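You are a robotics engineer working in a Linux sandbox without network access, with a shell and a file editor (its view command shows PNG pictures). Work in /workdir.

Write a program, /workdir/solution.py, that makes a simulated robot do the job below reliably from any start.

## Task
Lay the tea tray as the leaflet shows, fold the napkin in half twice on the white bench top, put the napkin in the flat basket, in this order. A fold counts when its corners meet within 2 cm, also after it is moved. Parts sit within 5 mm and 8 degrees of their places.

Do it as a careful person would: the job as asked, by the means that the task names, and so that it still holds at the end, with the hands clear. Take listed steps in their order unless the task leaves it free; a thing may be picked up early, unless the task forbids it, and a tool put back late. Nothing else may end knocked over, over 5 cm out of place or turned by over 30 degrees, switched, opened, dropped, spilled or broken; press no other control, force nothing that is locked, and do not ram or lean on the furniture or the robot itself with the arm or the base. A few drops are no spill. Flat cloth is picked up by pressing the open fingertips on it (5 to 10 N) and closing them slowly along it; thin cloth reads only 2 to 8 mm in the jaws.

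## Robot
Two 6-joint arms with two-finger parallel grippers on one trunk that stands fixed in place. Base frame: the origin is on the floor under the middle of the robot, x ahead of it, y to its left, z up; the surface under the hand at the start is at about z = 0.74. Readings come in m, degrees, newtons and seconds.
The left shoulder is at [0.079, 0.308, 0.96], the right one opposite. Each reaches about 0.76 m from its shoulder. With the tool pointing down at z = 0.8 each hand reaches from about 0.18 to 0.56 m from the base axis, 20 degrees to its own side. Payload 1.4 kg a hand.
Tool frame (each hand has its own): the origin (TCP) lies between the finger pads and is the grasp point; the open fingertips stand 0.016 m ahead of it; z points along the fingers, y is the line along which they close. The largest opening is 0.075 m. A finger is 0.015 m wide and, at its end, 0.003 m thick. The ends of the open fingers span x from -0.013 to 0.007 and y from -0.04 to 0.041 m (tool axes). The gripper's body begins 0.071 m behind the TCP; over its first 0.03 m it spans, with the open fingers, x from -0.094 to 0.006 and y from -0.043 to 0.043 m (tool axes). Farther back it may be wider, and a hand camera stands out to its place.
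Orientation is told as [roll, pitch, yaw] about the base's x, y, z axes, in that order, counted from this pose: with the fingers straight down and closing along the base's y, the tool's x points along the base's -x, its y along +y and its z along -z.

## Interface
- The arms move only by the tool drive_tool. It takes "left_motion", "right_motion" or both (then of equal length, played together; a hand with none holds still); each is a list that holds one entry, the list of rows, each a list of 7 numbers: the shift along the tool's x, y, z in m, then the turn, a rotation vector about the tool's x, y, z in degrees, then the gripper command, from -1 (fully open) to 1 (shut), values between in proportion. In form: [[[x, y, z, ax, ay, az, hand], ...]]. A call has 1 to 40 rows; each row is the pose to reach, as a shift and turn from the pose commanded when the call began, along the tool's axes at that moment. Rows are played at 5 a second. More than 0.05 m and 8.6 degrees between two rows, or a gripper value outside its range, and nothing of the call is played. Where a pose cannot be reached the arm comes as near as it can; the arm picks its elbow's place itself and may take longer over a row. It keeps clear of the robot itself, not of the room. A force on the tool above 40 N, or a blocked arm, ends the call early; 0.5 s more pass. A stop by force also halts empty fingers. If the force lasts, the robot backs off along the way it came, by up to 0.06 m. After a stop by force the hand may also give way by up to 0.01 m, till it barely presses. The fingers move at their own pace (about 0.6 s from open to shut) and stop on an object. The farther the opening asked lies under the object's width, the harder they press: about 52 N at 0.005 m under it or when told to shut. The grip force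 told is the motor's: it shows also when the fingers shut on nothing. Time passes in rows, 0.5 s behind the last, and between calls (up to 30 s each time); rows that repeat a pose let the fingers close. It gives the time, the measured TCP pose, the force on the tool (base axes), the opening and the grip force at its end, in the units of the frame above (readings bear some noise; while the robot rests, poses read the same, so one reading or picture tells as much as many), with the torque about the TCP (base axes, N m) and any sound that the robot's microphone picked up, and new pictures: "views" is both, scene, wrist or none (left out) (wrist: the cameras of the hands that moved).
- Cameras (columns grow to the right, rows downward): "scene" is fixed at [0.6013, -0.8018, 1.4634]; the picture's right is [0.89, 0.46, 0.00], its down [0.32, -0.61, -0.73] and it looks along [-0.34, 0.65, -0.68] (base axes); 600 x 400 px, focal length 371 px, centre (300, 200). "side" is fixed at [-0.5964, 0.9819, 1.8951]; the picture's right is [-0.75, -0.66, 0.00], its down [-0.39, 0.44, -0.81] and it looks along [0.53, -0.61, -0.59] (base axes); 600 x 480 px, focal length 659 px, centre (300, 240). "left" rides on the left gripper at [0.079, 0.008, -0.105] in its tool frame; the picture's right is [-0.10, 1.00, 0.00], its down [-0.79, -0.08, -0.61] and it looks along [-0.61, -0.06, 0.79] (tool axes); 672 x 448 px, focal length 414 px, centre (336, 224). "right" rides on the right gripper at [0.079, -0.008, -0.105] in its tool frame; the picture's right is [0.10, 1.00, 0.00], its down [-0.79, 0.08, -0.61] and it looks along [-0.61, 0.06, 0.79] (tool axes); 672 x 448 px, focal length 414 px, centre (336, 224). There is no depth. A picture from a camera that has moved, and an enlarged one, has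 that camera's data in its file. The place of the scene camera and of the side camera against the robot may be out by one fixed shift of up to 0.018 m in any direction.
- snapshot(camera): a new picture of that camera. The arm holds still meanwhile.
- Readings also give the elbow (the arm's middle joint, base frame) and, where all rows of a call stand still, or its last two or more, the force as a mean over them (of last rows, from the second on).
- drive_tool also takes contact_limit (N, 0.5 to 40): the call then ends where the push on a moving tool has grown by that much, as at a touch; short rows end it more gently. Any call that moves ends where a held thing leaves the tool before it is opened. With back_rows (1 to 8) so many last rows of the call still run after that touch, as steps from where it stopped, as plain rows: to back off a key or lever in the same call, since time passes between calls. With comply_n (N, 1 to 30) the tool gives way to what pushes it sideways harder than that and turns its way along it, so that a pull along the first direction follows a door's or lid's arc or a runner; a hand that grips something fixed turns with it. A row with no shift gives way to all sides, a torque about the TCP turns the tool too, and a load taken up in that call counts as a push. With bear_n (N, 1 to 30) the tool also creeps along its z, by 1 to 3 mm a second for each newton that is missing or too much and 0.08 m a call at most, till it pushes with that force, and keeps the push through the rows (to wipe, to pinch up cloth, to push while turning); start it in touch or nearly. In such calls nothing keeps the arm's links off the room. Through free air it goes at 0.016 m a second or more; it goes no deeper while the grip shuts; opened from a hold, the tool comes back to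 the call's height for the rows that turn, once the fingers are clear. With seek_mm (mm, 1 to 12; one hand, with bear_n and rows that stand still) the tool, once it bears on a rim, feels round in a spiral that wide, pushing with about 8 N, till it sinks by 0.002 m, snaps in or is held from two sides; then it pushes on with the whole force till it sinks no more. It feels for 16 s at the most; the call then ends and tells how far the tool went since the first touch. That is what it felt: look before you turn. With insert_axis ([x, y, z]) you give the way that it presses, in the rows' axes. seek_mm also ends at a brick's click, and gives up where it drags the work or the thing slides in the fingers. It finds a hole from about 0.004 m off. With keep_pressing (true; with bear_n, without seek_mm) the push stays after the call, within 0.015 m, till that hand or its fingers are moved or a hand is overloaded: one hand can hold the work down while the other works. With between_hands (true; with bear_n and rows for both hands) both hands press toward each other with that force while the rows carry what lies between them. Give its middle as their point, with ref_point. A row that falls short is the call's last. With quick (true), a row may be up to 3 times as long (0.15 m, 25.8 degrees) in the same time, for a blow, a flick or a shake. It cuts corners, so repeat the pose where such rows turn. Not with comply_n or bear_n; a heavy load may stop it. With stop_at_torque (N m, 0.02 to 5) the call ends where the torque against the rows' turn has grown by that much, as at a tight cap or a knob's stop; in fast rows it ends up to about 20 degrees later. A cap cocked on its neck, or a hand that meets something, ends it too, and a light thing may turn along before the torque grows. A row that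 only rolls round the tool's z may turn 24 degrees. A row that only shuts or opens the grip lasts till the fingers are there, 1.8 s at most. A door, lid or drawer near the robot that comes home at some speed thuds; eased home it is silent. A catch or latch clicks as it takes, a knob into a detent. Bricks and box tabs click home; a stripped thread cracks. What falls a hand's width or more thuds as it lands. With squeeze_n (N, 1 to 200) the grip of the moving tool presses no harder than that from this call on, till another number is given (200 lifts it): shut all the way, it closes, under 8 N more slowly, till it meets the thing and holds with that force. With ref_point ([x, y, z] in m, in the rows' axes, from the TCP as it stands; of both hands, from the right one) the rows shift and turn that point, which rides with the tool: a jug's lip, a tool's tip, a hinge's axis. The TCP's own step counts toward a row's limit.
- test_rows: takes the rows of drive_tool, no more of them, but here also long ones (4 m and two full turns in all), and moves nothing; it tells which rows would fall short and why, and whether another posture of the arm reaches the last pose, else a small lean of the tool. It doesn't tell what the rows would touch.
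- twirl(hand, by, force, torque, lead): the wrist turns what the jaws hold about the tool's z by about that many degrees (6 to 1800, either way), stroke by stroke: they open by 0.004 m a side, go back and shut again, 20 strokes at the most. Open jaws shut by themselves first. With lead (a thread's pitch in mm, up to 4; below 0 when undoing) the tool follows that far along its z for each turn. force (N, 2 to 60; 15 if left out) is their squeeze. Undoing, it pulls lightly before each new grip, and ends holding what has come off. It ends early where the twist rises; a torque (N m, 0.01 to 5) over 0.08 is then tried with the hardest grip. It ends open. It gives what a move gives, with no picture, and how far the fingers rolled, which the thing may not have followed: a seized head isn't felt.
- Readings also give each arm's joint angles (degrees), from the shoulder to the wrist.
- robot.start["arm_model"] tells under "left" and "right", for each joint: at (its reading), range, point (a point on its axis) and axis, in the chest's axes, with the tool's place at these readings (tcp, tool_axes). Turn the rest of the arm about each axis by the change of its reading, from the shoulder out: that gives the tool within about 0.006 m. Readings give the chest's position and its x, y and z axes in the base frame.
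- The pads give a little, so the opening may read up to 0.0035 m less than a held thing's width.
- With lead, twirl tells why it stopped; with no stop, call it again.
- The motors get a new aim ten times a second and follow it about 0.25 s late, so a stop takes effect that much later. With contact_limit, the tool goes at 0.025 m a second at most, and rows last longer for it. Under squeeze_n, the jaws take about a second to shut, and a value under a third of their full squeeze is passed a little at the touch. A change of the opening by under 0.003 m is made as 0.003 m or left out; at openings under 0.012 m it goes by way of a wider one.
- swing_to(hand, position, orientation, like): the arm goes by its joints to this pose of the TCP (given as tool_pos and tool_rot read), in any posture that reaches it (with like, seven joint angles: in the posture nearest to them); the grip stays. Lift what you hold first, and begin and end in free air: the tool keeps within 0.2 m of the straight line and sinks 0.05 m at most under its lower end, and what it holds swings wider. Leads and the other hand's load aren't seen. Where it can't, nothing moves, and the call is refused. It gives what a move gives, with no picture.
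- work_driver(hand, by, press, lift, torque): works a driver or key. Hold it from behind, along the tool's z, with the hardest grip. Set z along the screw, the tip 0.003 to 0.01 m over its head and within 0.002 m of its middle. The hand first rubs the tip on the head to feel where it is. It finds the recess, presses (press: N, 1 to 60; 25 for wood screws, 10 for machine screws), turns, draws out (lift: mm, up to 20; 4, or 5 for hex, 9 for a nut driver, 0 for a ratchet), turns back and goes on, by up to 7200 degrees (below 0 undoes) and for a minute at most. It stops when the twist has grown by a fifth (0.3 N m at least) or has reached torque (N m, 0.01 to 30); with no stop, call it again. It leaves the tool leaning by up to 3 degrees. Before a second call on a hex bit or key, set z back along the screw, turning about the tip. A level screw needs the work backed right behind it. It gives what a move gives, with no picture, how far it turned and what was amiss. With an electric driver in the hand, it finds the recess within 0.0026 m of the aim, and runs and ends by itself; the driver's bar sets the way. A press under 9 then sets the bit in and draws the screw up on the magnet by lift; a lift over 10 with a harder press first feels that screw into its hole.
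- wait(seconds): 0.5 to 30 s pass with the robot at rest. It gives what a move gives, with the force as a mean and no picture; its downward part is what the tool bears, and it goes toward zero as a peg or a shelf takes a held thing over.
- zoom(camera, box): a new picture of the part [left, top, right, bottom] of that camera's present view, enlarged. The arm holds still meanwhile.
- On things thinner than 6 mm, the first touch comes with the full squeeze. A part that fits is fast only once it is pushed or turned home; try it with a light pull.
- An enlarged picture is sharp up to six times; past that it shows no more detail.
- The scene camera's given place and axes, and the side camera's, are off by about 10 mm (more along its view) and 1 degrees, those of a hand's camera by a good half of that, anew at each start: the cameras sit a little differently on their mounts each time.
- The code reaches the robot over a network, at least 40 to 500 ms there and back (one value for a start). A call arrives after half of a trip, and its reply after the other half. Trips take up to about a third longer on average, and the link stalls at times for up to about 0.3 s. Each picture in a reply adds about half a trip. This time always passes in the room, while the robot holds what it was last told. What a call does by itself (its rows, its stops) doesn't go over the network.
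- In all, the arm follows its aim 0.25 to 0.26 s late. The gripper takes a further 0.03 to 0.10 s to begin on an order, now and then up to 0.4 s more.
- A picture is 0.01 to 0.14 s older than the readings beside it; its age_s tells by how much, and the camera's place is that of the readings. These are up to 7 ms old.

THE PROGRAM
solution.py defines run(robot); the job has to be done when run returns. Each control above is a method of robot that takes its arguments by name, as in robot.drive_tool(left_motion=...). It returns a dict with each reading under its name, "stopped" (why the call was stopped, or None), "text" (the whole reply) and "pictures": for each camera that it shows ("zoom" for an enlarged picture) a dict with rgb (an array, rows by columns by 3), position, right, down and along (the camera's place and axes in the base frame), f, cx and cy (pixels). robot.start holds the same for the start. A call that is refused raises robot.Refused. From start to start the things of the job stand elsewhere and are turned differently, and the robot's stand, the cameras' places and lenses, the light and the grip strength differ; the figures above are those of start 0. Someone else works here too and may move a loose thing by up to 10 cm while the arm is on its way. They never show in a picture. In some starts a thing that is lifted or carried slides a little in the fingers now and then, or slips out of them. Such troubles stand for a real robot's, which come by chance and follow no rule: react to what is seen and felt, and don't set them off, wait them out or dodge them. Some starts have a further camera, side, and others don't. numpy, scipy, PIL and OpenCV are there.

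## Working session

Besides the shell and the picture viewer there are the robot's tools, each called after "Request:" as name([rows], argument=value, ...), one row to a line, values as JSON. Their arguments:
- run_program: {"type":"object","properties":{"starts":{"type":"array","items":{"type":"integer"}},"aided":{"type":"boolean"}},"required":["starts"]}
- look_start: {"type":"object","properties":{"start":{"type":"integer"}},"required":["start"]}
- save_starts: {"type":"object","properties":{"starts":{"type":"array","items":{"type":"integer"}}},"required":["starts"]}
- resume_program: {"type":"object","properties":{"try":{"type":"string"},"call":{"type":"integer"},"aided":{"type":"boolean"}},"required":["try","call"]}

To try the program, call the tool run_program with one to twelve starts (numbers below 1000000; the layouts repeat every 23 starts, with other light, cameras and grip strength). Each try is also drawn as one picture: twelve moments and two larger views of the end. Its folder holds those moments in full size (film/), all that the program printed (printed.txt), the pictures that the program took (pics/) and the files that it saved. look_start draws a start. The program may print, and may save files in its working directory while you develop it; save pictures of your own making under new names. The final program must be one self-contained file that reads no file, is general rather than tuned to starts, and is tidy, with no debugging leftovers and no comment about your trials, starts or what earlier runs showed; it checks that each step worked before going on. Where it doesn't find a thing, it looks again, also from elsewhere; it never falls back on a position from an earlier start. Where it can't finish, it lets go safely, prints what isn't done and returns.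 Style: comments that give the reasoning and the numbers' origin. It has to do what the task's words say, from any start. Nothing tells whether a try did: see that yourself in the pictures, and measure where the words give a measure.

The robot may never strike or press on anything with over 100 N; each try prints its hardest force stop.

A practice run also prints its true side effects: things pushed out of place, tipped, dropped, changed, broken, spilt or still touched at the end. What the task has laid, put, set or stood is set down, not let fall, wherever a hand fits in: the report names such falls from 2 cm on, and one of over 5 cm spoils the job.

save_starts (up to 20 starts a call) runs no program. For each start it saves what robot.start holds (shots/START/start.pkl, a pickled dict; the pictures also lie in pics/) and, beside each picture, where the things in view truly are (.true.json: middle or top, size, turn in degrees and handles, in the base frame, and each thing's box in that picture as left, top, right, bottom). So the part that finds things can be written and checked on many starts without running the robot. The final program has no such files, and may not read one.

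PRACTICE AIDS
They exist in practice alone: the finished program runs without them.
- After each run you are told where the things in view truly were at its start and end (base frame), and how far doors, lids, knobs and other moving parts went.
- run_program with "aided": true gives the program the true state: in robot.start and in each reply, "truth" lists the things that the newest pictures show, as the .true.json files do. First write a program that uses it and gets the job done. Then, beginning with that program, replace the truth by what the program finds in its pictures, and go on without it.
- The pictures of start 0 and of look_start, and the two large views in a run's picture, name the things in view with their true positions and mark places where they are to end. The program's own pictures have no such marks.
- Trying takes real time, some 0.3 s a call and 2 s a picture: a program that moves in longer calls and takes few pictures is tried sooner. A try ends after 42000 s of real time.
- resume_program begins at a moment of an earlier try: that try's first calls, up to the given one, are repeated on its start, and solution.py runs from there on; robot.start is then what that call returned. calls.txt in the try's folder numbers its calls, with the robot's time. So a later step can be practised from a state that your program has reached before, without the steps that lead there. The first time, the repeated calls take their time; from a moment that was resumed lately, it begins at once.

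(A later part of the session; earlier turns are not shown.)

```bash
cd /workdir && cat src/80_napkin.py src/82_pinch.py
```

```text
# ---------------------------------------------------------------- seeing the napkin

NAPKIN = Kind('napkin', None, [((0.14, 0.8), (-0.1, 0.035))], None)
NAPKIN_SIDE = 0.304
CLOTH_GRID = grid_over([0.13, -0.62], [0.76, 0.42], 0.001)


class Sheet(namedtuple('Sheet', 'origin way')):
    """A frame on the bench, in millimetres and degrees: v runs toward the compass direction `way`, u to its right."""

    @property
    def u(self):
        return flat(self.way - np.pi / 2)

    @property
    def v(self):
        return flat(self.way)

    def at(self, u, v, z=0):
        return at_height(self.origin, BENCH) + (u * self.u + v * self.v + z * UP) / 1000

    def local(self, points):
        return (points - self.at(0, 0)) @ np.c_[self.u, self.v, UP] * 1000

    def moved(self, u, v):
        return Sheet(self.at(u, v), self.way)

    def pinch(self, arm, u, v, z, way, lean, tilt, spin):
        return Pinch(arm, self.at(u, v, z), self.way + rad(way), *rad([lean, tilt, spin]))


def off_tray(room, points):
    """The tray's wood is reddish too, so it must not count as cloth."""
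    return (abs(room.tray.local(points)[..., :2]) > TRAY_HALF + 0.008).any(axis=-1)


class Cloth:
    """The napkin's outline as seen from above, pieced together from pictures; its edges lie about `level`."""

    def __init__(self, room, views, level):
        red, shown = np.zeros((2, *CLOTH_GRID.shape[:2]))
        for view in (view.without(room.parts) for view in views):
            red += view.from_above(tint_of(view, NAPKIN), CLOTH_GRID, level)
            shown += view.from_above(view.clear, CLOTH_GRID, level)
        red = red / np.maximum(shown, 0.9) * off_tray(room, np.insert(CLOTH_GRID, 2, BENCH, axis=-1))
        # Closing by 15 mm takes out the white stripes.
        mask = cv2.morphologyEx((red > 0.5).astype(np.uint8), cv2.MORPH_CLOSE, np.ones((15, 15)))
        contour = max(cv2.findContours(mask, cv2.RETR_EXTERNAL, cv2.CHAIN_APPROX_NONE)[0], key=len, default=())
        if len(contour) < 120:
            raise Trouble('the napkin is not to be seen')
        columns, rows = contour[:, 0].T
        self.outline = np.insert(CLOTH_GRID[rows, columns], 2, BENCH, axis=1)
        self.sure = cv2.erode((shown > 0.9).astype(np.uint8), np.ones((15, 15)))[rows, columns] > 0
        (x, y), self.size, degrees = cv2.minAreaRect(self.outline[:, :2].astype(np.float32))
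        self.middle, self.way, self.level = np.array([x, y, BENCH]), rad(degrees), level

    @property
    def folds(self):
        """How many of its two sides are halved; None if a side is neither whole nor half, within 3 cm."""
        halved = [side < 0.75 * NAPKIN_SIDE for side in self.size]
        if all(abs(side - NAPKIN_SIDE / (1 + half)) < 0.03 for side, half in zip(self.size, halved)):
            return sum(halved)
        return None

    def farthest(self, direction):
        return self.outline[(self.outline @ direction).argmax()]

    def hem(self, point, outward):
        """Where the line through a point leaves the outline in this direction."""
        near = self.outline[abs((self.outline - point) @ cross(UP, outward)) < 0.007]
        if not len(near):
            raise Trouble('the napkin has an odd shape')
        reach = (near - point) @ outward
        return point + np.median(reach[reach > reach.max() - 0.008]) * outward

    def middle_of_side(self, outward):
        """The point of a side that lies halfway between the two hems that meet it."""
        along = cross(UP, outward)
        ends = [self.hem(self.farthest(outward + way) - 0.018 * outward, way) for way in (along, -along)]
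        return self.hem((ends[0] + ends[1]) / 2, outward)

    def squared(self, way):
        """The frame in the outline's middle that runs along its sides and most nearly this way."""
        return Sheet(self.middle, way + wrapped(4 * (self.way - way)) / 4)

    def near_left(self, way):
        """The frame in the near left corner that runs along the near side, a crease.

        The crease's rounded back shows about 5 mm inside of where a finger meets it.
        """
        rough = self.squared(way)
        quarter = np.ptp(rough.local(self.outline)[:, 0]) / 4
        a, b = (self.hem(rough.at(u, 0), -rough.v) for u in (-1.3 * quarter, 1.3 * quarter))
        sheet = Sheet(a, heading(b - a) + np.pi / 2)
        left = self.hem(sheet.at(0, 35), -sheet.u)
        return Sheet(self.hem(left + 0.02 * sheet.u, -sheet.v), sheet.way).moved(-25, -6)


def outline_near(room, spot, level):
    """Look at the napkin, which lay about this spot, till all of its outline has been seen, or nearly all; else None.

    The two arms' pictures disagree by some millimetres, so the right one, which grips the creases, looks first.
    """
    views, cloth = [], None
    for arm, swing in zip([room.body.right] * 4 + [None] * 3, (0, -35, 35, -60, 0, 60, -30)):
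        views += islice(looks_at(room, spot, [swing], 0, 0.38, arm), 1)
        with suppress(Trouble):
            cloth = Cloth(room, views, level)
            if cloth.sure.mean() > 0.97:
                break
            spot = cloth.outline[~cloth.sure].mean(axis=0)
    return cloth if cloth and cloth.sure.mean() > 0.8 else None


def find_napkin(room, level):
    """Take the napkin's outline: where it should be, or else wherever looks over the whole bench show it."""
    way = room.napkin.way if room.napkin else 0.0
    room.cloth = room.napkin and outline_near(room, room.napkin.origin, level)
    for looks in (OVERVIEW[:4], OVERVIEW[4:]):
        with suppress(Trouble):
            room.cloth = room.cloth or outline_near(room, Cloth(room, looks_everywhere(room, looks), level).middle, level)
    if not room.cloth:
        raise Trouble('the napkin is not to be seen')
    room.napkin = room.cloth.squared(way)
    trace('CLOTH', np.round(room.cloth.size, 3), room.cloth.middle, round(np.degrees(room.napkin.way)), round(room.cloth.sure.mean(), 2))


def check_unmoved(room, arm):
    """What a hand's camera shows of the napkin's outline must lie about where it was taken; gives how far off it lies."""
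    now = Cloth(room, [room.body.look(arm)], room.cloth.level)
    near = now.outline[now.sure & (np.linalg.norm(now.outline - arm.tips(), axis=1) < 0.2)]
    if len(near) < 60:
        return np.zeros(3)
    taken, shifts = cKDTree(room.cloth.outline), np.insert(grid_over([-0.024] * 2, [0.025] * 2, 0.001).reshape(-1, 2), 2, 0, axis=1)
    # One straight hem tells nothing along itself, so of shifts that fit alike the least is taken.
    misfits = np.minimum(taken.query(near[::4] - shifts[:, None])[0], 0.008).mean(axis=1) + 0.02 * np.linalg.norm(shifts, axis=1)
    trace('unmoved', len(near), np.percentile(taken.query(near)[0], 70).round(3), shifts[misfits.argmin()] * 1e3, misfits.min().round(4))
    if np.percentile(taken.query(near)[0], 70) > 0.022:
        raise Trouble('the napkin has been moved')
    return shifts[misfits.argmin()]


def flat_corner(room, view, near, outward):
    """The corner, pointing `outward`, of cloth that lies flat within 5 cm of a place, and whether it shows in full."""
    cloth = Cloth(room, [view], BENCH + 0.002)
    reach = np.where(np.linalg.norm(cloth.outline - near, axis=1) < 0.05, cloth.outline @ outward, -np.inf)
    if not np.isfinite(reach.max()):
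        return near + 0.015 * outward, False
    return cloth.outline[reach.argmax()], cloth.sure[reach.argmax()]


def raised_corner(room, views, near, outward):
    """The corner, pointing `outward`, of cloth that stands in the air near a place, where two sight lines cross."""
    across_rays = []
    for view in views:
        pixels = grid_over([0.5, 0.5], view.size, 1).swapaxes(0, 1)
        red = tint_of(view, NAPKIN) * view.without(room.parts).clear * off_tray(room, view.on_level(pixels, TRAY_RIM))
        expected, beyond = view.pixels(np.array([near, near + 0.01 * outward]))
        pieces = cv2.connectedComponents(((red > 0.5) & (np.linalg.norm(pixels - expected, axis=2) < 90)).astype(np.uint8))[1]
        sizes = np.bincount(pieces.ravel())
        cloth = pixels[(pieces > 0) & (sizes[pieces] > 60)]
        if not len(cloth):
            raise Trouble('the raised corner of the napkin is not to be seen')
        ray = unit(view.rays(cloth[(cloth @ (beyond - expected)).argmax()]))
        across_rays.append(np.eye(3) - np.outer(ray, ray))
    return np.linalg.solve(sum(across_rays), sum(plane @ view.place for plane, view in zip(across_rays, views)))


# ---------------------------------------------------------------- hands at the cloth

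class Pinch(namedtuple('Pinch', 'arm tips way lean tilt spin')):
    """A hand at the cloth, known by the middle of its fingertips.

    From straight down the fingers lean toward the compass direction `way` and tilt to the left of it.
    With a spin of 90 degrees about themselves, either way round, they close along `way`.
    """

    @property
    def axes(self):
        return about_z(self.way) @ turn([0, -self.lean, 0]) @ turn([self.tilt, 0, 0]) @ FINGERS_DOWN @ about_z(self.spin)

    def shifted(self, by):
        return self._replace(tips=self.tips + by)

    def backed(self, by):
        return self.shifted(-by * self.axes[:, 2])

    def opened(self, gap):
        """Where the hand is once it has opened this far with its lower finger staying put."""
        across_jaws = self.axes[:, 1]
        return self.shifted(gap / 2 * np.sign(across_jaws[2]) * across_jaws)

    def toward(self, other, share):
        return Pinch(self.arm, *(a + share * (b - a) for a, b in zip(self[1:], other[1:])))

    def posture(self, seed=None):
        return self.arm.solve(self.tips - FINGERTIP * self.axes[:, 2], self.axes, seed)

    def reached(self, seed):
        """The posture, with the fingers leaning outward by as much as a bent elbow demands."""
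        level = flat(self.arm.bearing(self.tips)[0] - np.pi / 2)
        for lean in rad(np.arange(0, 25, 2)):
            axes = turn(lean * level) @ self.axes
            q = self.arm.solve(self.tips - FINGERTIP * axes[:, 2], axes, seed)
            if q is not None and self.arm.elbow(q) > TIGHT_ELBOW:
                return q
        q = self.posture(seed)
        if q is None:
            raise Trouble(f'the {self.arm.side} arm does not reach that far')
        return q


# A pinch that the cloth calls for; the changes of its way, lean, tilt and spin (degrees) that the cloth
# puts up with; the opening; and a function that gives the other pinches that go with it.
Station = namedtuple('Station', 'pinch leeway gap company', defaults=(((), (), (), ()), 0.0, lambda pinch: []))
Plan = namedtuple('Plan', 'cost stages')
NO_PLAN = Plan(np.inf, None)
TIGHT_ELBOW = rad(31)


def strain(value, easy, limit):
    """A cost that grows from 0, where a value is easy, to 3 at its limit, and has no end beyond that."""
    share = (value - easy) / (limit - easy)
    return np.inf if share > 1 else 3 * max(0.0, share) ** 2


class Planner:
    """Picks, within the stations' leeway, pinches that the arms reach with ease and that keep them clear."""

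    def __init__(self, room):
        self.room = room
        self.gauges = {arm: room.gauge(arm, alone=True, touching=True) for arm in room.body.arms}

    def fit(self, station, change):
        """The station's pinch with a change, what it costs the arm, and the balls that fill the arm."""
        pinch = Pinch(*station.pinch[:2], *(np.array(station.pinch[2:]) + rad(change)))
        cost, balls = 0.0, []
        for one in [pinch] + station.company(pinch):
            q = one.posture()
            elbow = 0.0 if q is None else one.arm.elbow(q)
            if elbow < TIGHT_ELBOW:
                return pinch, np.inf, None
            play = np.minimum(q - one.arm.low, one.arm.high - q).min()
            cost = max(cost, strain(elbow, EASY_ELBOW + 0.1, TIGHT_ELBOW) + strain(play, rad(12), rad(1))
                       + strain(self.gauges[one.arm](q, station.gap), 0.02, 0.002))
            balls.append(arm_balls(one.arm, q, station.gap))
        return pinch, cost, [np.concatenate(column) for column in zip(*balls)]

    def choose(self, stage, changes_before, limit):
        """The cheapest pinches for one stage: (cost, pinches, their changes). Ten degrees of change cost 1."""
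        offers = [[((abs(change).sum() + abs(change - before).sum() / 2) / 10, change, cache(partial(self.fit, station, change)))
                   for change in np.array(list(product(*((0, *more) for more in station.leeway))))]
                  for station, before in zip(stage, changes_before)]
        best = limit, None, None
        for offer in sorted(product(*offers), key=lambda offer: sum(cost for cost, _, _ in offer)):
            costs, changes, fits = zip(*offer)
            if sum(costs) >= best[0]:
                break
            pinches, strains, balls = zip(*(fit() for fit in fits))
            cost = sum(costs) + sum(strains)
            if cost < best[0] and len(balls) == 2:
                (one, radii), (other, other_radii) = balls
                cost += strain((cdist(one, other) - radii[:, None] - other_radii).min(), 0.018, 0.004)
            if cost < best[0]:
                best = cost, list(pinches), changes
        return best

    def arrange(self, stages, limit=np.inf):
        """A plan, cheaper than `limit`, for stages that each hold a station for one hand or for both."""
        total, chosen, changes = 0.0, [], {}
        for stage in stages:
            arms = [station.pinch.arm for station in stage]
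            cost, pinches, new = self.choose(stage, [changes.get(arm, 0) for arm in arms], limit - total)
            if not pinches:
                return NO_PLAN
            total, chosen = total + cost, chosen + [pinches]
            changes.update(zip(arms, new))
        return Plan(total, chosen)


def move(room, stages, step=0.012, rows=None, **options):
    """Move the hands together through stages, each a pinch for every hand, by `step` a row or in so many rows a stage."""
    tracks = {pinch.arm: [pinch.arm.goal] for pinch in stages[0]}
    for before, after in zip([[arm.pinch for arm in tracks]] + stages, stages):
        count = rows or 1 + int(max(max(np.linalg.norm(b.tips - a.tips) / step, np.linalg.norm(turn_of(b.axes @ a.axes.T)) / rad(6))
                                    for a, b in zip(before, after)))
        for (a, b), row in product(zip(before, after), range(count)):
            tracks[a.arm].append(a.toward(b, (row + 1) / count).reached(tracks[a.arm][-1]))
    if not room.body.play({arm: track[1:] for arm, track in tracks.items()}, cloth=True, **options):
        raise Trouble('a hand was stopped at the napkin')
    for pinch in stages[-1]:
        pinch.arm.pinch = pinch


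def raised(pinches, by):
    return [pinch.shifted(by * UP) for pinch in pinches]


def hover(room, pinch, gap):
    """Take the open hand to a pinch by a clear way."""
    goal = pinch.posture()
    if goal is None or not room.go(pinch.arm, goal, gap):
        raise Trouble(f'no clear way for the {pinch.arm.side} hand to the napkin')
    pinch.arm.pinch = pinch


def feel_bench(arm, height):
    """The middle of the fingertips is known to be this far above the bench: take the arm's error in height out."""
    arm.shift = arm.shift - (arm.tips()[2] - BENCH - height) * UP


def change_jaws(room, pinches, gap):
    """Go to these pinches while the opening changes in step, by 8 mm a row."""
    count = 2 + int(abs(gap - pinches[0].arm.jaws) / 0.008)
    move(room, [pinches], rows=count, gaps={pinch.arm: np.linspace(pinch.arm.jaws, gap, count + 1)[1:] for pinch in pinches})


def shut(room, pinches, pushes=None):
    """Shut the jaws slowly, which a low squeeze does, and then hard."""
    for _ in range(4):
        move(room, [pinches], rows=1, gaps={pinch.arm: 0.0 for pinch in pinches}, pushes=pushes, squeeze_n=30)
        trace('slow', *[round(pinch.arm.gap * 1e3, 1) for pinch in pinches])
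        if all(pinch.arm.gap < 0.006 for pinch in pinches):
            break
    move(room, [pinches], rows=3, pushes=pushes, squeeze_n=200)


def check_cloth(pinches, least=0.0007):
    """The jaws read 1.1 mm on one ply and 1.6 to 2.2 mm on two."""
    for pinch in pinches:
        if pinch.arm.gap < least:
            raise Trouble(f'the {pinch.arm.side} hand has not got hold of the napkin')


def let_go(room, pinches, gap=0.016):
    """Open just enough, and draw the fingers out along themselves."""
    wide = [pinch.opened(gap) for pinch in pinches]
    change_jaws(room, wide, gap)
    move(room, [[pinch.backed(0.05) for pinch in wide]], 0.008)


def feel_cloth(pinches):
    """The fingertips rest on the cloth, a millimetre above these pinches."""
    for pinch in pinches:
        feel_bench(pinch.arm, pinch.tips[2] - BENCH + 0.001)


def press(room, pinches, force):
    """Press the fingertips on the cloth till the force reads right; gives the pushes for that."""
    pushes = {pinch.arm: 0.0 for pinch in pinches}
    for _ in range(4):
        more = {arm: np.clip(push + force - arm.force[2], 0, 20) for arm, push in pushes.items()}
        feel_cloth(pinches)
        for pinch in pinches:
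            pinch.arm.goal, pinch.arm.pinch = pinch.posture(pinch.arm.goal), pinch
        move(room, [pinches], rows=5, pushes={arm: np.interp(range(1, 6), [0, 3], [pushes[arm], more[arm]]) for arm in more})
        pushes = more
        if all(abs(arm.force[2] - force) < 1.5 for arm in pushes):
            break
    feel_cloth(pinches)
    return pushes


def unpress(room, pinches, pushes):
    move(room, [pinches], rows=3, pushes={arm: np.linspace(push, 0, 4)[1:] for arm, push in pushes.items()})


def lean_on(room, pinches, gap, force):
    """Bring the open hands straight down on the cloth and press; gives the pushes."""
    for pinch in raised(pinches, 0.05):
        hover(room, pinch, gap)
    check_unmoved(room, room.body.right)
    move(room, [raised(pinches, 0.025)])
    room.body.settle([pinch.arm for pinch in pinches], 0.001, 3)
    move(room, [raised(pinches, -0.004)], 0.004)
    return press(room, pinches, force)


def pinch_shut(room, pinches, gap, pushes, least=0.0007):
    """Shut the jaws, which press on the cloth, and take the pressure off."""
    shut(room, pinches, pushes)
    try:
        check_cloth(pinches, least)
    except Trouble:
        # Opening under pressure smooths a ridge out again.
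        move(room, [pinches], rows=6, gaps={arm: np.linspace(0.01, gap, 6) for arm in pushes}, pushes=pushes)
        raise
    finally:
        unpress(room, pinches, pushes)
    feel_cloth(pinches)


def astride(pinch, gap):
    """The open hand that shuts to this pinch with its lower fingertip keeping its height."""
    return pinch.shifted(gap / 2 * abs(pinch.axes[2, 1]) * UP)


def crease_company(gap, pinch):
    beside = astride(pinch, gap).shifted(-0.02 * flat(pinch.way))
    return [astride(pinch, gap), beside, beside.shifted(0.04 * UP)]


def touch_bench(room, pinch, height):
    """Learn the bench's level with the lower fingertip, which lies this far below the middle of the two."""
    move(room, [raised([pinch], 0.008)])
    room.body.settle([pinch.arm], 0.001, 3)
    move(room, [raised([pinch], -0.007)] * 2, 0.004)
    feel_bench(pinch.arm, height)


def take_crease(room, pinch, gap, run_up):
    """Grip a crease without pressing on it, which would shift the layers: the lower finger skims the bench.

    With `run_up` the hand advances as it shuts, so that the upper finger comes nearly straight down
    and does not drag the top layer of a crease that stands high.
    """
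    over, beside, above = crease_company(gap, pinch)
    hover(room, above, gap)
    check_unmoved(room, pinch.arm)
    touch_bench(room, beside, over.tips[2] - pinch.tips[2])
    way_in = [raised([beside], 0.005), raised([beside], 0.002)] if run_up else [*(raised([one], 0.022) for one in (beside, over)), [over]]
    move(room, way_in, 0.008)
    room.body.settle([pinch.arm], 0.001, 3)
    change_jaws(room, [pinch], 0.012)
    shut(room, [pinch])
    check_cloth([pinch])


def deeper(pinch, attempt):
    """Each new attempt at a crease bites 3 mm deeper."""
    return pinch.shifted(0.003 * attempt * flat(pinch.way))


def set_cloth_down(room):
    """After trouble: lower the shut hands together till one is 35 mm over the bench, clear of any rim, and open them."""
    arms = [arm for arm in room.body.arms if arm.jaws == 0 and not arm.load]
    for arm in arms:
        room.body.renew_aim(arm)
    drop = min((arm.tips()[2] - BENCH - 0.035 for arm in arms), default=0.0)
    tracks = {arm: straight(arm, arm.goal, arm.pose(arm.goal)[0] - drop * UP, arm.pose(arm.goal)[1]) for arm in arms}
    if drop > 0 and all(tracks.values()):
        room.body.play(tracks, cloth=True, contact_limit=20)
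    if arms:
        room.body.play({arm: [arm.goal] * 3 for arm in arms}, {arm: 0.03 for arm in arms})
```

```bash
cd /workdir && cat src/90_run.py src/50_room.py; cat exp/probe.py exp/full.py exp/devlog.py
```

```text
# ---------------------------------------------------------------- the job

def work_napkin(room, step, folds, worked):
    """Do a step that starts from so many folds, again if need be, till the napkin's outline shows that it worked."""
    for attempt in range(4):
        if room.cloth.folds != folds:
            raise Trouble('the napkin does not lie in the shape that this step needs')
        try:
            step(room, attempt)
        except Trouble as trouble:
            print(f'Trying again: {trouble}.')
            set_cloth_down(room)
            back_off(room)
        # Folded, the cloth's edges stand about 5 mm high.
        find_napkin(room, BENCH + 0.005)
        if worked(room.cloth):
            return
    raise Trouble('four attempts did not do it')


def fold_napkin(room):
    find_napkin(room, BENCH + 0.001)
    work_napkin(room, first_fold, 0, lambda cloth: cloth.folds == 1)
    work_napkin(room, second_fold, 1, lambda cloth: cloth.folds == 2)


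def put_napkin_away(room):
    # An edge may lean on the basket's wall.
    work_napkin(room, stow, 2, lambda cloth: cloth.folds == 2 and abs(room.basket.local(cloth.outline)[:, :2]).max() < BASKET_HALF + 0.01)


def run(robot):
    room = Room(Body(robot))
    steps = [(survey, 'finding the things'), (lay_tray, 'laying the tea tray'), (fold_napkin, 'folding the napkin twice'),
             (put_napkin_away, 'putting the napkin in the basket')]
    try:
        while steps:
            steps[0][0](room)
            del steps[0]
    except Exception as trouble:
        print(f'Giving up: {trouble}.')
    finally:
        print('Not done: ' + ', '.join(name for _, name in steps) + '.' if steps else 'All done.')
        for leave in (set_cloth_down, back_off, *(partial(Room.park, arm=arm) for arm in room.body.arms)):
            with suppress(Exception):
                leave(room)
# ---------------------------------------------------------------- keeping clear

def finger_balls():
    """Balls (x, y, z, radius) that fill one finger, in the tool frame with y from its inner face."""
    balls = []
    for z in (0.014, 0.008, 0.001, -0.008, -0.019, -0.032, -0.047, -0.062):
        radius = np.interp(z, [-0.07, -0.051, -0.013, 0.016], [0.026, 0.021, 0.007, 0.003]) / 2
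        far = np.interp(z, [-0.065, -0.033, 0.001, 0.016], [-0.09, -0.048, -0.018, -0.0054])
        count = int((0.006 - far) / max(2.5 * radius, 0.008)) + 1
        balls += [(x, radius, z, radius) for x in np.linspace(far + radius, 0.006 - radius, count)]
    return np.array(balls)


FINGER_BALLS = finger_balls()
OPEN_FINGERS = np.vstack([(FINGER_BALLS + [0, FULL_GAP / 2, 0, 0]) * [1, side, 1, 1] for side in (1, -1)])
# The gripper's body, the wrist behind it (0.044 off the TCP) and the camera's rod, with some room to spare.
HAND_BALLS = np.array([(x, y, -0.09, 0.022) for x in (-0.076, -0.044, -0.012) for y in (-0.028, 0, 0.028)]
                      + [(-0.044, 0, z, 0.04) for z in (-0.125, -0.16, -0.2)]
                      + [(x, 0, -0.116, 0.012) for x in (0.005, 0.025, 0.045, 0.065)])
# The slab that carries the shoulders, as the robot's own reach test bounds it.
SLAB_FRONT, SLAB_TOP, SLAB_HALF = 0.15, 0.85, 0.52
# From the camera toward the middle of what the fingers leave free of its picture (tool axes).
SIGHT_LINE = np.array([-0.454, 0.0, 0.891])
RISES = (0, 0.008, 0.016, 0.028, 0.042, 0.06, 0.085, 0.12, 0.16)


def arm_balls(arm, q, gap):
    """Balls that fill the arm from its elbow on: (centres, radii), the fingers' first."""
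    place, axes, joints = arm.true_chain(q)
    finger = FINGER_BALLS + [0, gap / 2, 0, 0]
    camera = np.r_[arm.mount - 0.009 * arm.mount_axes[:, 2], 0.017]
    hand = np.vstack([finger, finger * [1, -1, 1, 1], HAND_BALLS, camera])
    motor = joints[5] + 0.065 * unit(cross(cross(axes[:, 2], joints[4] - joints[5]), axes[:, 2])) + 0.03 * -axes[:, 2]
    links = np.vstack([motor, np.linspace(joints[3], joints[2], 6), np.linspace(joints[2], joints[1], 6)[1:4]])
    return np.vstack([place + hand[:, :3] @ axes.T, links]), np.r_[hand[:, 3], np.full(len(links), 0.045)]


def rim_points(landmark, half, top):
    """Points along the top of a landmark's rectangular rim."""
    t = np.linspace(-1, 1, 60)
    square = np.vstack([np.c_[t, 0 * t + side][:, ::way] for side in (-1, 1) for way in (-1, 1)])
    return np.c_[landmark.place[:2] + square * half @ landmark.axes[:2, :2].T, np.full(len(square), top)]


class Room:
    """What is known to stand on the bench, and the ways round it."""

    def __init__(self, body):
        self.body, self.parts = body, []
        self.tray = self.basket = None
        self.leaflet = Leaflet([0.63, 0.0, BENCH], 0.0, 1.0)
        self.unknown = 0.08        # up to this height anything may stand, till the parts are found
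        self.label_known = False   # whether the tin's turn has been read off an edge of its label
        self.cloth = None          # the napkin's outline as it was last seen
        self.napkin = None         # a frame in the middle of where the napkin should be now

    def others(self, part):
        return [other for other in self.parts if other is not part]

    def note_label(self, tin, view, others=()):
        self.label_known |= read_label(tin, view, others, guess=not self.label_known)

    def gauge(self, arm, near=(), alone=False, touching=False):
        """A function that tells the least distance of the arm (posture, opening) from everything.

        The parts in `near` are being worked on and may come 8 mm closer. `alone` leaves the other arm out,
        and `touching` lets the fingers come down on the bench.
        """
        things = [part.at(part.kind.shape.skin) for part in self.parts if part not in near and part is not arm.load]
        # A load may slide down in the fingers on its way, so it counts the rims as higher.
        things += [rim_points(thing, half, top + 0.008 * bool(arm.load)) for thing, half, top
                   in ((self.tray, TRAY_HALF, TRAY_RIM), (self.basket, BASKET_HALF, BASKET_RIM)) if thing]
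        trees = [(cKDTree(np.vstack(points)), allowance) for points, allowance
                 in ((things, 0.0), ([part.at(part.kind.shape.skin) for part in near], 0.008)) if points]
        other = self.body.other(arm)
        other_centres, other_radii = arm_balls(other, other.goal, other.jaws)
        fingers, ground = 2 * len(FINGER_BALLS), BENCH + self.unknown
        load = arm.load and arm.held[0] + arm.load.kind.shape.skin[::3] @ arm.held[1].T

        def clearance(q, gap):
            centres, radii = arm_balls(arm, q, gap)
            distances = [] if alone else [(cdist(centres, other_centres) - radii[:, None] - other_radii).min() - 0.01]
            centres, radii = centres[:-3], radii[:-3]
            distances.append((centres[fingers:, 2] - radii[fingers:]).min() - ground)
            distances += [] if touching else [centres[:, 2].min() - ground + 0.012]
            if load is not None:
                place, axes = arm.pose(q)
                centres, radii = np.vstack([centres, place + load @ axes.T]), np.r_[radii, np.zeros(len(load))]
            for gaps in (from_trunk(centres), self.leaflet.distance(centres),
                         *(tree.query(centres, distance_upper_bound=0.1)[0] + more for tree, more in trees)):
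                distances.append((gaps - radii).min())
            # The robot refuses to bring the camera or the open fingers near its trunk, and goes by its readings in that.
            place, axes = arm.chain(q)[:2]
            guarded = np.vstack([OPEN_FINGERS, np.r_[MOUNTS[arm.side][0], 0.006]])
            return min(*distances, (from_trunk(place + guarded[:, :3] @ axes.T) - guarded[:, 3]).min() - 0.02)
        return clearance

    def route(self, arm, goal, gap, near=()):
        """Postures from where the arm is to `goal` that keep clear, or None.

        A part may slip from the fingers, so it stays upright and as low as it can: each 25 mm
        above its lower end counts as much as going the way once more.
        """
        clearance = self.gauge(arm, near)
        ends = [(arm.pose(q)[0], clearance(q, gap) - 0.002) for q in (arm.goal, goal)]

        def clear(q):
            # 15 mm all round, or what the two ends leave while the hand is near them.
            return q is not None and clearance(q, gap) > min(
                0.015, *(space + 0.1 * apart(arm.pose(q)[0], end) for end, space in ends))
        best, least = None, np.inf
        for bow in (0, 0.04, -0.04, 0.08, -0.08, 0.13, -0.13, 0.2, -0.2):
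            stations = sweep(arm, arm.goal, goal, bow)
            places = np.array([place for place, _, _ in stations])
            steps = np.linalg.norm(np.gradient(places, axis=0), axis=1) + 1e-3
            rises, cost = [], steps.sum()
            for step, (place, axes, seed) in zip(steps, stations):
                if cost < least:
                    rises.append(next((rise for rise in RISES if clear(drawn_in(arm, place + rise * UP, axes, seed))), np.inf))
                    cost += step * rises[-1] / (0.025 if arm.load else 0.2)
            if cost < least:
                track = over_rises(arm, stations, rises, goal)
                if track and all(map(clear, track)):
                    best, least = track, cost
        return best

    def follow(self, arm, track, step=0.04, gap=None, **options):
        """Move through postures in free air."""
        if not self.body.play({arm: paced(arm, track, step)}, None if gap is None else {arm: gap}, **options):
            self.body.renew_aim(arm)
            raise Trouble(f'the {arm.side} arm was stopped on its way')

    def go(self, arm, goal, gap=FULL_GAP, near=()):
        """Take the empty hand to a posture; False if there is no clear way."""
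        track = self.route(arm, goal, max(gap, arm.jaws), near)
        if track:
            self.follow(arm, track, gap=gap)
        return bool(track)

    def park(self, arm):
        """Take the hand up and out to its own side."""
        goal = arm.solve(np.array([0.22, 0.55 * arm.sign, 1.02]), hand_axes(0.9 * arm.sign, 0.3))
        if abs(goal - arm.goal).max() > 0.2 and not self.go(arm, goal):
            raise Trouble(f'no way to take the {arm.side} arm aside')

    def peer(self, arm, spot, yaw, tilt, distance):
        """A picture of a spot, from as near to this direction (degrees) and distance as can be, or None."""
        clearance = self.gauge(arm)
        options = product((0, 15, -15, 35, -35), (0, 8, -8, 16, 26, 36), (1, 0.88, 1.12, 0.76, 1.3))
        for swing, lean, share in sorted(options, key=lambda o: abs(o[0]) / 2 + abs(o[1]) + 60 * abs(o[2] - 1)):
            axes = hand_axes(rad(yaw + swing), rad(tilt + lean))
            goal = arm.solve(spot - axes @ (share * distance * SIGHT_LINE + arm.mount), axes)
            try:
                if goal is not None and arm.elbow(goal) > EASY_ELBOW and clearance(goal, FULL_GAP) > 0.02 and self.go(arm, goal):
                    return self.body.look(arm)
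            except Trouble:
                break
        return None


def from_trunk(points):
    """Distance of points from the slab and the two shoulder posts on it."""
    x, y, z = points.T
    beyond = np.maximum(np.c_[x - SLAB_FRONT, abs(y) - SLAB_HALF, z - SLAB_TOP], 0)
    return np.minimum(np.linalg.norm(beyond, axis=1), np.maximum(np.hypot(x - 0.06, abs(y) - 0.3) - 0.06, z - 1.02))


def drawn_in(arm, place, axes, seed):
    """The posture for a pose; where reach runs out, the hand draws back toward the shoulder. None if that fails."""
    there = arm.pose(seed)
    if np.allclose(there[0], place, atol=1e-4) and np.allclose(there[1], axes, atol=1e-3):
        return seed
    back = -flat(arm.bearing(place)[0])
    postures = (arm.solve(place + by * back, axes, seed) for by in (0, 0.008, 0.02, 0.04, 0.07, 0.11))
    return next((q for q in postures if q is not None and arm.elbow(q) > min(arm.elbow(seed), EASY_ELBOW) - 0.03), None)


def lifted(arm, q, z):
    """Postures that raise the TCP to a height, as far as it will go."""
    (place, axes), track = arm.pose(q), [q]
    for height in np.linspace(place[2], z, int((z - place[2]) / 0.015) + 2)[1:] if z > place[2] + 0.002 else ():
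        higher = drawn_in(arm, at_height(place, height), axes, track[-1])
        track += [] if higher is None else [higher]
    return track


def sweep(arm, start, end, bow):
    """Stations (place, axes, posture near it) on the joints' way, bowed aside in a half ellipse that deep."""
    p, far = arm.pose(start)[0], arm.pose(end)[0]
    aside = flat(heading(far - p) + np.pi / 2)
    count = int(max((np.linalg.norm(far - p) + 2 * abs(bow)) / 0.02, abs(end - start).max() / 0.12)) + 3
    stations = []
    for angle in np.linspace(0, np.pi, count):
        q = start + (end - start) * (angle / np.pi + (1 - np.cos(angle)) / 2) / 2
        place, axes = arm.pose(q)
        if arm.load:
            place, axes = at_height(place, min(p[2], far[2])), arm.upright(axes)
        stations.append((place + bow * np.sin(angle) * aside, axes, q))
    return stations


def over_rises(arm, stations, rises, goal):
    """A track, in steps of 0.06 rad at most, that passes each station and its neighbours that high up, or None."""
    index = np.arange(len(rises))
    heights = np.array([place[2] for place, _, _ in stations]) + rises
    heights[[0, -1]] = np.maximum(heights[[0, -1]], [arm.pose(q)[0][2] for q in (arm.goal, goal)])
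    if arm.load or max(rises) > 0:
        heights = (heights - 0.025 * np.maximum(abs(index - index[:, None]) - 1, 0)).max(axis=1)
    corners = [drawn_in(arm, at_height(place, z), axes, seed) for (place, axes, seed), z in zip(stations, heights)]
    if any(q is None for q in corners):
        return None
    return filled(lifted(arm, arm.goal, heights[0]) + corners[1:-1] + lifted(arm, goal, heights[-1])[::-1], 0.06)


ROOM=[None]; ORDER=[2,1,0,3]
SHOTS={'fin':(40,90,40),'apex':(90,70,60),'low':(75,70,20),'gripped':(100,70,10),'entry':(0,200,10),'in':(0,0,20)}
def fmt(L): return [str(l.round().astype(int).tolist()).replace(' ','') for l in np.atleast_2d(L)]
def picture(tag,at,arm=None):
    robot=LOG[0]; robot.tag=tag
    if arm: robot.snapshot(camera=arm.side)
    else: shot(robot,at,55)
    robot.tag=''
def probe(label,sheet,value=None,idx=None):
    robot=LOG[0]; C=nap(robot); gaps=['%.1f'%(a.gap*1e3) for a in ROOM[0].body.arms]
    if label in SHOTS and PICS[0]: picture(label,sheet.at(*SHOTS[label]))
    if C is None: trace(label,'no truth',*gaps); return value
    C=C[ORDER]; L=sheet.local(C)
    if idx is not None:
        true=C[idx:idx+2].mean(0); miss=value-true
        if idx==0: miss[2]=0
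        trace(label,*fmt(L),'seen',*fmt(sheet.local(value)),'off %d'%(np.linalg.norm(miss)*1e3)); return value if np.linalg.norm(miss)<TRUST[0] else (true if idx else at_height(true,BENCH))
    if label in('down','low','packet','gripped','entry','in','done','basket'):
        trace(label,*fmt(L-L.mean(0)),'at',*fmt(L.mean(0)),'MAX %d'%(cdist(C,C).max()*1e3),*gaps,'' if value is None else round(value))
    else: trace(label,*fmt(L),*gaps,'' if value is None else round(value))
PICS=[True]; TRUST=[.012]
def guarded(body):
    def run(robot):
        robot,room,n=setup(robot); ROOM[0]=room
        try: body(robot,room,n)
        except Trouble as e:
            import traceback; trace('GAVE UP',e,[f.name+str(f.lineno) for f in traceback.extract_tb(e.__traceback__)])
        except Exception:
            import traceback; trace(traceback.format_exc()); print('CRASH')
        finally: save_room(robot,room)
    return run
def devs(name,plan):
    trace('PLAN',name,round(plan.cost,1))
PROBE=[None]

import os,traceback
_run,_Room,_lay,_survey,_fold,_away=run,Room,lay_tray,survey,fold_napkin,put_napkin_away
class Room(_Room):
    def __init__(s,b): _Room.__init__(s,b); ROOM[0]=s
def _timed(name,f):
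    def g(room):
        LOG[0].tag=name; trace('=====',name,'clock',round(LOG[0].last['clock']),'real',round(time.time()-T0)); f(room)
    return g
survey,lay_tray,fold_napkin,put_napkin_away=[_timed(n,f) for n,f in(('survey',_survey),('tray',_lay),('fold',_fold),('away',_away))]
_print=print
def print(*a,**k):
    _print(*a,**k)
    if 'file' not in k:
        e=sys.exc_info()[1]; trace('PRINT',*a,[f.name+str(f.lineno) for f in traceback.extract_tb(e.__traceback__)] if e else '')
def run(robot):
    global T0
    T0=time.time(); robot=LOG[0]=Logged(robot); TRUST[0]=1e9; PICS[0]=False
    try: _run(robot); probe('basket',basket_sheet(ROOM[0])) if ROOM[0].basket else 0
    except Exception: trace(traceback.format_exc()); _print('CRASH')
    finally: trace('===== end','clock',round(robot.last['clock']),'real',round(time.time()-T0)); save_room(robot,ROOM[0])
import pickle, time
class Logged:
    """dev only: records every call"""
    def __init__(s,robot):
        s.__dict__.update(r=robot,start=robot.start,Refused=robot.Refused,log=[],tag='',last=robot.start,truth={})
    def __getattr__(s,n):
        f=getattr(s.r,n)
        def call(**k):
            r=f(**k)
            if 'clock' in r: s.last=r
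            rec={a:b for a,b in r.items() if a!='pictures'}
            rec['pictures']={c:dict({a:b for a,b in p.items() if a!='rgb'},png=cv2.imencode('.png',np.asarray(p['rgb']))[1]) for c,p in r.get('pictures',{}).items()}
            s.log.append(dict(n=len(s.log)+1,call=n,args=k,tag=s.tag,r=rec))
            room=globals().get('ROOM',[None])[0]
            if room and n=='snapshot': s.log[-1]['state']=dict(parts=[(p.kind.name,p.place,p.axes) for p in room.parts],shift=[a.shift for a in room.body.arms],white=[a.white for a in room.body.arms],marks=[t and (*t.place[:2],t.yaw) for t in (room.tray,room.basket)])
            return r
        return call
    def extra(s): return [l for l in s.last['text'].split('\n') if not l.startswith(('left_','right_','chest','clock','left joints','right joints'))]
    def save(s,**k): pickle.dump(dict(start=s.start,log=s.log,**k),open('log.pkl','wb'))
LOG=[None]
def trace(*a):
    r=LOG[0]; print(len(r.log) if r else '',*[np.array2string(x,precision=3,suppress_small=True,separator=',').replace(' ','') if isinstance(x,np.ndarray) else x for x in a],file=TRACE)
    if r and a[0] in('HOP',): r.tag=a[1]
import sys,io
TRACE=open('trace.txt','w',buffering=1)

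def save_room(robot,room):
    robot.save(cal={a.side:(a.offset,a.shift,a.mount,a.mount_axes) for a in room.body.arms},marks=[t and (*t.place[:2],t.yaw) for t in (room.tray,room.basket)])
```

```bash
cd /workdir && cat t71.py t45.py lay.py; grep -n "TRAY_HALF\|BASKET_HALF\|TRAY_RIM\|BASKET_RIM" src/4*.py src/60*.py | head; python3 lay.py | head -30
```

```text
# planner over laid rooms
import sys,time; from fake import *
exec(open('exp/cals.py').read())
def trace(*a): print(*[np.round(x,3) if isinstance(x,np.ndarray) else x for x in a[1:]],end=' | ')
import lib; lib.trace=trace; lib.probe=lambda *a:None
src=open('t45.py').read(); exec(src[src.index('def laid_room'):src.index('if __name__')])
BY={int(k)%23:k for k in CALS}
for n in map(int,sys.argv[1].split(',')):
    room,C=laid_room(n,BY.get(n,'100')); t0=time.time(); print(n,end=' '); planner=Planner(room)
    left,right=(C[0]+C[3])/2,(C[1]+C[2])/2; line,half=Sheet((left+right)/2,heading(right-left)+np.pi/2),126
    try:
        strip=strip_spot(planner,line,half); print('crowd %.1f pick %.1f %.1f f1 %.1f'%(crowding(room,(0,305),(0,235),strip),plan_pick(planner,strip).cost,plan_pick(planner,strip.moved(-12,-5)).cost,plan_first_fold(planner,line,half,strip).cost),'%ds'%(time.time()-t0),end=' ')
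    except Trouble as e: print('NO STRIP',end=' ')
    t0=time.time()
    try:
        spot=lay_spot(room); print('lay %.1f stow %.1f detour %.1f'%(plan_lay(planner,spot).cost,plan_stow(planner,spot).cost,detour(room,spot)),'%ds'%(time.time()-t0),end='')
    except Trouble as e: print('NO SPOT',end='')
    print(flush=True)
import sys,os,time; from fake import *
exec(open('solution.py').read().replace("open('trace.txt','w',buffering=1)","None")); trace=lambda *a:None
def laid_room(n,cal='100'):
    st=load(n); T=truth(n)
    class B: pass
    B.arms=B.left,B.right=Arm(st,'left'),Arm(st,'right'); B.other=lambda a: B.arms[a is B.left]
    for a in B.arms:
        o,sh,m,r=map(np.array,CALS[cal][a.side]); a.offset,a.shift,a.mount,a.mount_axes=o,sh,m,turn(r)
    room=Room(B); room.unknown=0; room.leaflet=Leaflet([.72,0,BENCH],0.,1.); N={t['name']:t for t in T}
    room.tray,room.basket=(K(*N[k]['centre'][:2],rad(N[k]['yaw'])) for K,k in((Tray,'tea tray'),(Basket,'flat basket')))
    for kind,xy in((TEAPOT,(-.045,.035)),(TIN,(.075,.05)),(CUP,(-.075,-.058)),(CUP,(0,-.058)),(CUP,(.075,-.058))):
        room.parts.append(Part(kind,at_height(room.tray.place+room.tray.axes@[*xy,0],TRAY_FLOOR),room.tray.axes))
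    return room,np.array(N['napkin']['own_corners'])
if __name__=='__main__':
  for n in map(int,sys.argv[1].split(',')):
    room,C=laid_room(n); c=C.mean(0); print(n,c.round(2))
    for al in (40,50,60,75) if c[1]<.02 else (-40,-50,-60,-75):
      print(' al',al,' y',(c[1]+np.arange(.08,-.1,-.02)).round(2))
      for x in (.45,.425,.40):
        s=''
        for y in c[1]+np.arange(.08,-.1,-.02):
            m,a=np.array([x,y,BENCH]),rad(al)
            if free_room(room,m,a,np.array([.08,.152]),min(.235,c[0]-.16))<.005: s+='    #  '; continue
            s+='   '+'.2'[all(plan(room,[end_mark(m,a,i)],.056,.045,112) for i in(.015,.04))]+''.join('.+-'[d*bool(plan(room,[lay_marks(m,a,d)[i] for i in(-1,0)]+[(at_height(c,BENCH+.001),0.,(0,))],.122,0.))] for d in(1,-1))+' '
        print('  ',x,s)
from dev_util import *
for s in range(23):
    T=truth(s); g=lambda n:' '.join(f"({t['centre'][0]:.2f},{t['centre'][1]:.2f}"+(f",{t['yaw']:.0f})" if n in('flat basket','tea tray','clay teapot','tea tin') else ')') for t in T if t['name']==n)
    b=[t for t in T if t['name']=='white bench top'][0]['top']
    print(s,f'edge {b[0]-.35:.2f}','nap',g('napkin'),'bask',g('flat basket'),'tray',g('tea tray'),'pot',g('clay teapot'),'tin',g('tea tin'),'cups',g('small cup'),'str',g('tea strainer'),'lid',g('teapot lid'),'leaf',g('leaflet'))
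0 edge 0.18 nap (0.38,-0.15) bask (0.28,-0.45,-91) tray (0.31,0.22,-93) pot (0.52,0.07,4) tin (0.43,0.40,87) cups (0.58,0.26) (0.44,-0.38) (0.61,-0.47) str (0.56,-0.35) lid (0.44,-0.49) leaf (0.74,-0.14)
1 edge 0.23 nap (0.43,-0.05) bask (0.34,-0.38,-94) tray (0.34,0.30,-93) pot (0.59,0.21,25) tin (0.51,0.38,99) cups (0.63,0.38) (0.63,-0.23) (0.55,-0.38) str (0.59,-0.47) lid (0.52,-0.26) leaf 
2 edge 0.23 nap (0.45,0.05) bask (0.35,-0.28,-99) tray (0.37,0.39,-87) pot (0.58,0.32,0) tin (0.76,0.35,-31) cups (0.65,0.53) (0.68,-0.34) (0.64,-0.24) str (0.55,-0.17) lid (0.55,-0.35) leaf 
3 edge 0.18 nap (0.38,-0.05) bask (0.35,-0.37,13) tray (0.31,0.28,-87) pot (0.52,0.17,-8) tin (0.48,0.43,-46) cups (0.51,0.33) (0.60,-0.55) (0.59,-0.18) str (0.60,-0.00) lid (0.54,-0.46) leaf 
4 edge 0.18 nap (0.33,-0.09) bask (0.29,-0.39,-91) tray (0.31,0.24,-96) pot (0.56,0.14,1) tin (0.50,0.36,23) cups (0.71,0.19) (0.55,-0.42) (0.61,-0.18) str (0.61,-0.34) lid (0.45,-0.33) leaf 
5 edge 0.23 nap (0.43,-0.05) bask (0.35,-0.35,-102) tray (0.36,0.26,-90) pot (0.58,0.17,-7) tin (0.54,0.40,117) cups (0.67,0.32) (0.63,-0.22) (0.56,-0.44) str (0.52,-0.24) lid (0.67,-0.52) leaf 
6 edge 0.18 nap (0.36,0.10) bask (0.35,-0.20,-102) tray (0.32,0.47,88) pot (0.54,0.41,-46) tin (0.48,0.54,74) cups (0.60,0.26) (0.62,-0.14) (0.46,-0.38) str (0.55,-0.41) lid (0.59,0.01) leaf (0.76,0.16)
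7 edge 0.18 nap (0.35,-0.15) bask (0.29,-0.42,-90) tray (0.28,0.22,-83) pot (0.58,0.09,3) tin (0.55,0.27,26) cups (0.46,0.21) (0.45,-0.65) (0.61,-0.32) str (0.56,-0.52) lid (0.54,-0.43) leaf 
8 edge 0.18 nap (0.38,-0.00) bask (0.30,-0.32,-93) tray (0.32,0.42,-77) pot (0.54,0.25,10) tin (0.62,0.45,-54) cups (0.30,0.23) (0.51,-0.21) (0.51,-0.43) str (0.60,-0.33) lid (0.50,-0.30) leaf 
9 edge 0.18 nap (0.38,-0.15) bask (0.31,-0.43,-92) tray (0.35,0.13,-180) pot (0.57,0.18,82) tin (0.48,0.33,-168) cups (0.58,0.00) (0.54,-0.55) (0.57,-0.63) str (0.59,-0.14) lid (0.60,-0.31) leaf 
10 edge 0.18 nap (0.38,-0.00) bask (0.29,-0.31,-86) tray (0.30,0.35,-91) pot (0.53,0.23,-14) tin (0.71,0.34,104) cups (0.48,0.46) (0.55,-0.20) (0.66,-0.27) str (0.46,-0.19) lid (0.57,-0.46) leaf 
11 edge 0.18 nap (0.38,-0.00) bask (0.28,-0.29,-91) tray (0.37,0.49,86) pot (0.55,0.25,-9) tin (0.59,0.38,-148) cups (0.62,0.48) (0.70,-0.27) (0.55,-0.36) str (0.55,-0.45) lid (0.46,-0.28) leaf 
12 edge 0.18 nap (0.37,-0.11) bask (0.29,-0.39,-85) tray (0.36,0.24,-81) pot (0.57,0.17,180) tin (0.60,0.43,-125) cups (0.55,0.33) (0.58,-0.35) (0.66,-0.44) str (0.52,-0.47) lid (0.56,-0.26) leaf 
13 edge 0.18 nap (0.37,-0.01) bask (0.29,-0.30,-89) tray (0.28,0.33,-90) pot (0.50,0.22,4) tin (0.53,0.44,-97) cups (0.55,0.37) (0.69,-0.43) (0.52,-0.35) str (0.57,-0.15) lid (0.46,-0.49) leaf 
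14 edge 0.18 nap (0.36,-0.05) bask (0.33,-0.33,-83) tray (0.33,0.25,-98) pot (0.53,0.19,-96) tin (0.61,0.33,-168) cups (0.39,0.49) (0.51,-0.36) (0.46,-0.53) str (0.67,-0.36) lid (0.58,-0.12) leaf 
15 edge 0.23 nap (0.48,0.04) bask (0.35,-0.22,-84) tray (0.35,0.37,-93) pot (0.55,0.28,-7) tin (0.65,0.47,126) cups (0.35,0.56) (0.55,-0.23) (0.61,-0.38) str (0.50,-0.41) lid (0.67,-0.18) leaf 
16 edge 0.18 nap (0.38,-0.05) bask (0.29,-0.36,-91) tray (0.30,0.24,-93) pot (0.50,0.23,-14) tin (0.49,0.48,78) cups (0.47,0.40) (0.51,-0.26) (0.58,-0.18) str (0.47,-0.39) lid (0.58,-0.35) leaf (0.77,-0.05)
17 edge 0.23 nap (0.39,-0.15) bask (0.36,-0.46,-91) tray (0.34,0.16,-89) pot (0.54,0.09,-6) tin (0.57,0.23,167) cups (0.62,0.36) (0.56,-0.38) (0.58,-0.54) str (0.63,-0.14) lid (0.71,-0.37) leaf 
18 edge 0.23 nap (0.42,-0.16) bask (0.38,-0.43,-98) tray (0.35,0.15,-85) pot (0.59,0.19,-22) tin (0.36,0.34,1) cups (0.66,0.34) (0.58,-0.38) (0.68,-0.41) str (0.57,-0.48) lid (0.72,-0.57) leaf 
19 edge 0.23 nap (0.45,-0.06) bask (0.34,-0.34,-84) tray (0.36,0.28,-90) pot (0.56,0.19,3) tin (0.76,0.27,-118) cups (0.49,0.48) (0.54,-0.30) (0.53,-0.40) str (0.71,-0.32) lid (0.74,-0.41) leaf 
20 edge 0.18 nap (0.46,-0.14) bask (0.32,-0.44,-91) tray (0.32,0.15,-95) pot (0.53,0.16,176) tin (0.44,0.32,-13) cups (0.61,0.33) (0.58,-0.32) (0.48,-0.53) str (0.48,-0.41) lid (0.58,-0.59) leaf 
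21 edge 0.23 nap (0.41,-0.05) bask (0.37,-0.32,-92) tray (0.37,0.24,-90) pot (0.57,0.18,1) tin (0.38,0.45,-75) cups (0.55,0.37) (0.63,-0.20) (0.59,-0.47) str (0.58,-0.32) lid (0.37,-0.52) leaf (0.75,0.06)
22 edge 0.18 nap (0.41,-0.11) bask (0.29,-0.40,-84) tray (0.31,0.20,-90) pot (0.56,0.14,9) tin (0.47,0.29,65) cups (0.67,0.26) (0.66,-0.37) (0.53,-0.43) str (0.58,-0.28) lid (0.64,-0.53) leaf 
```

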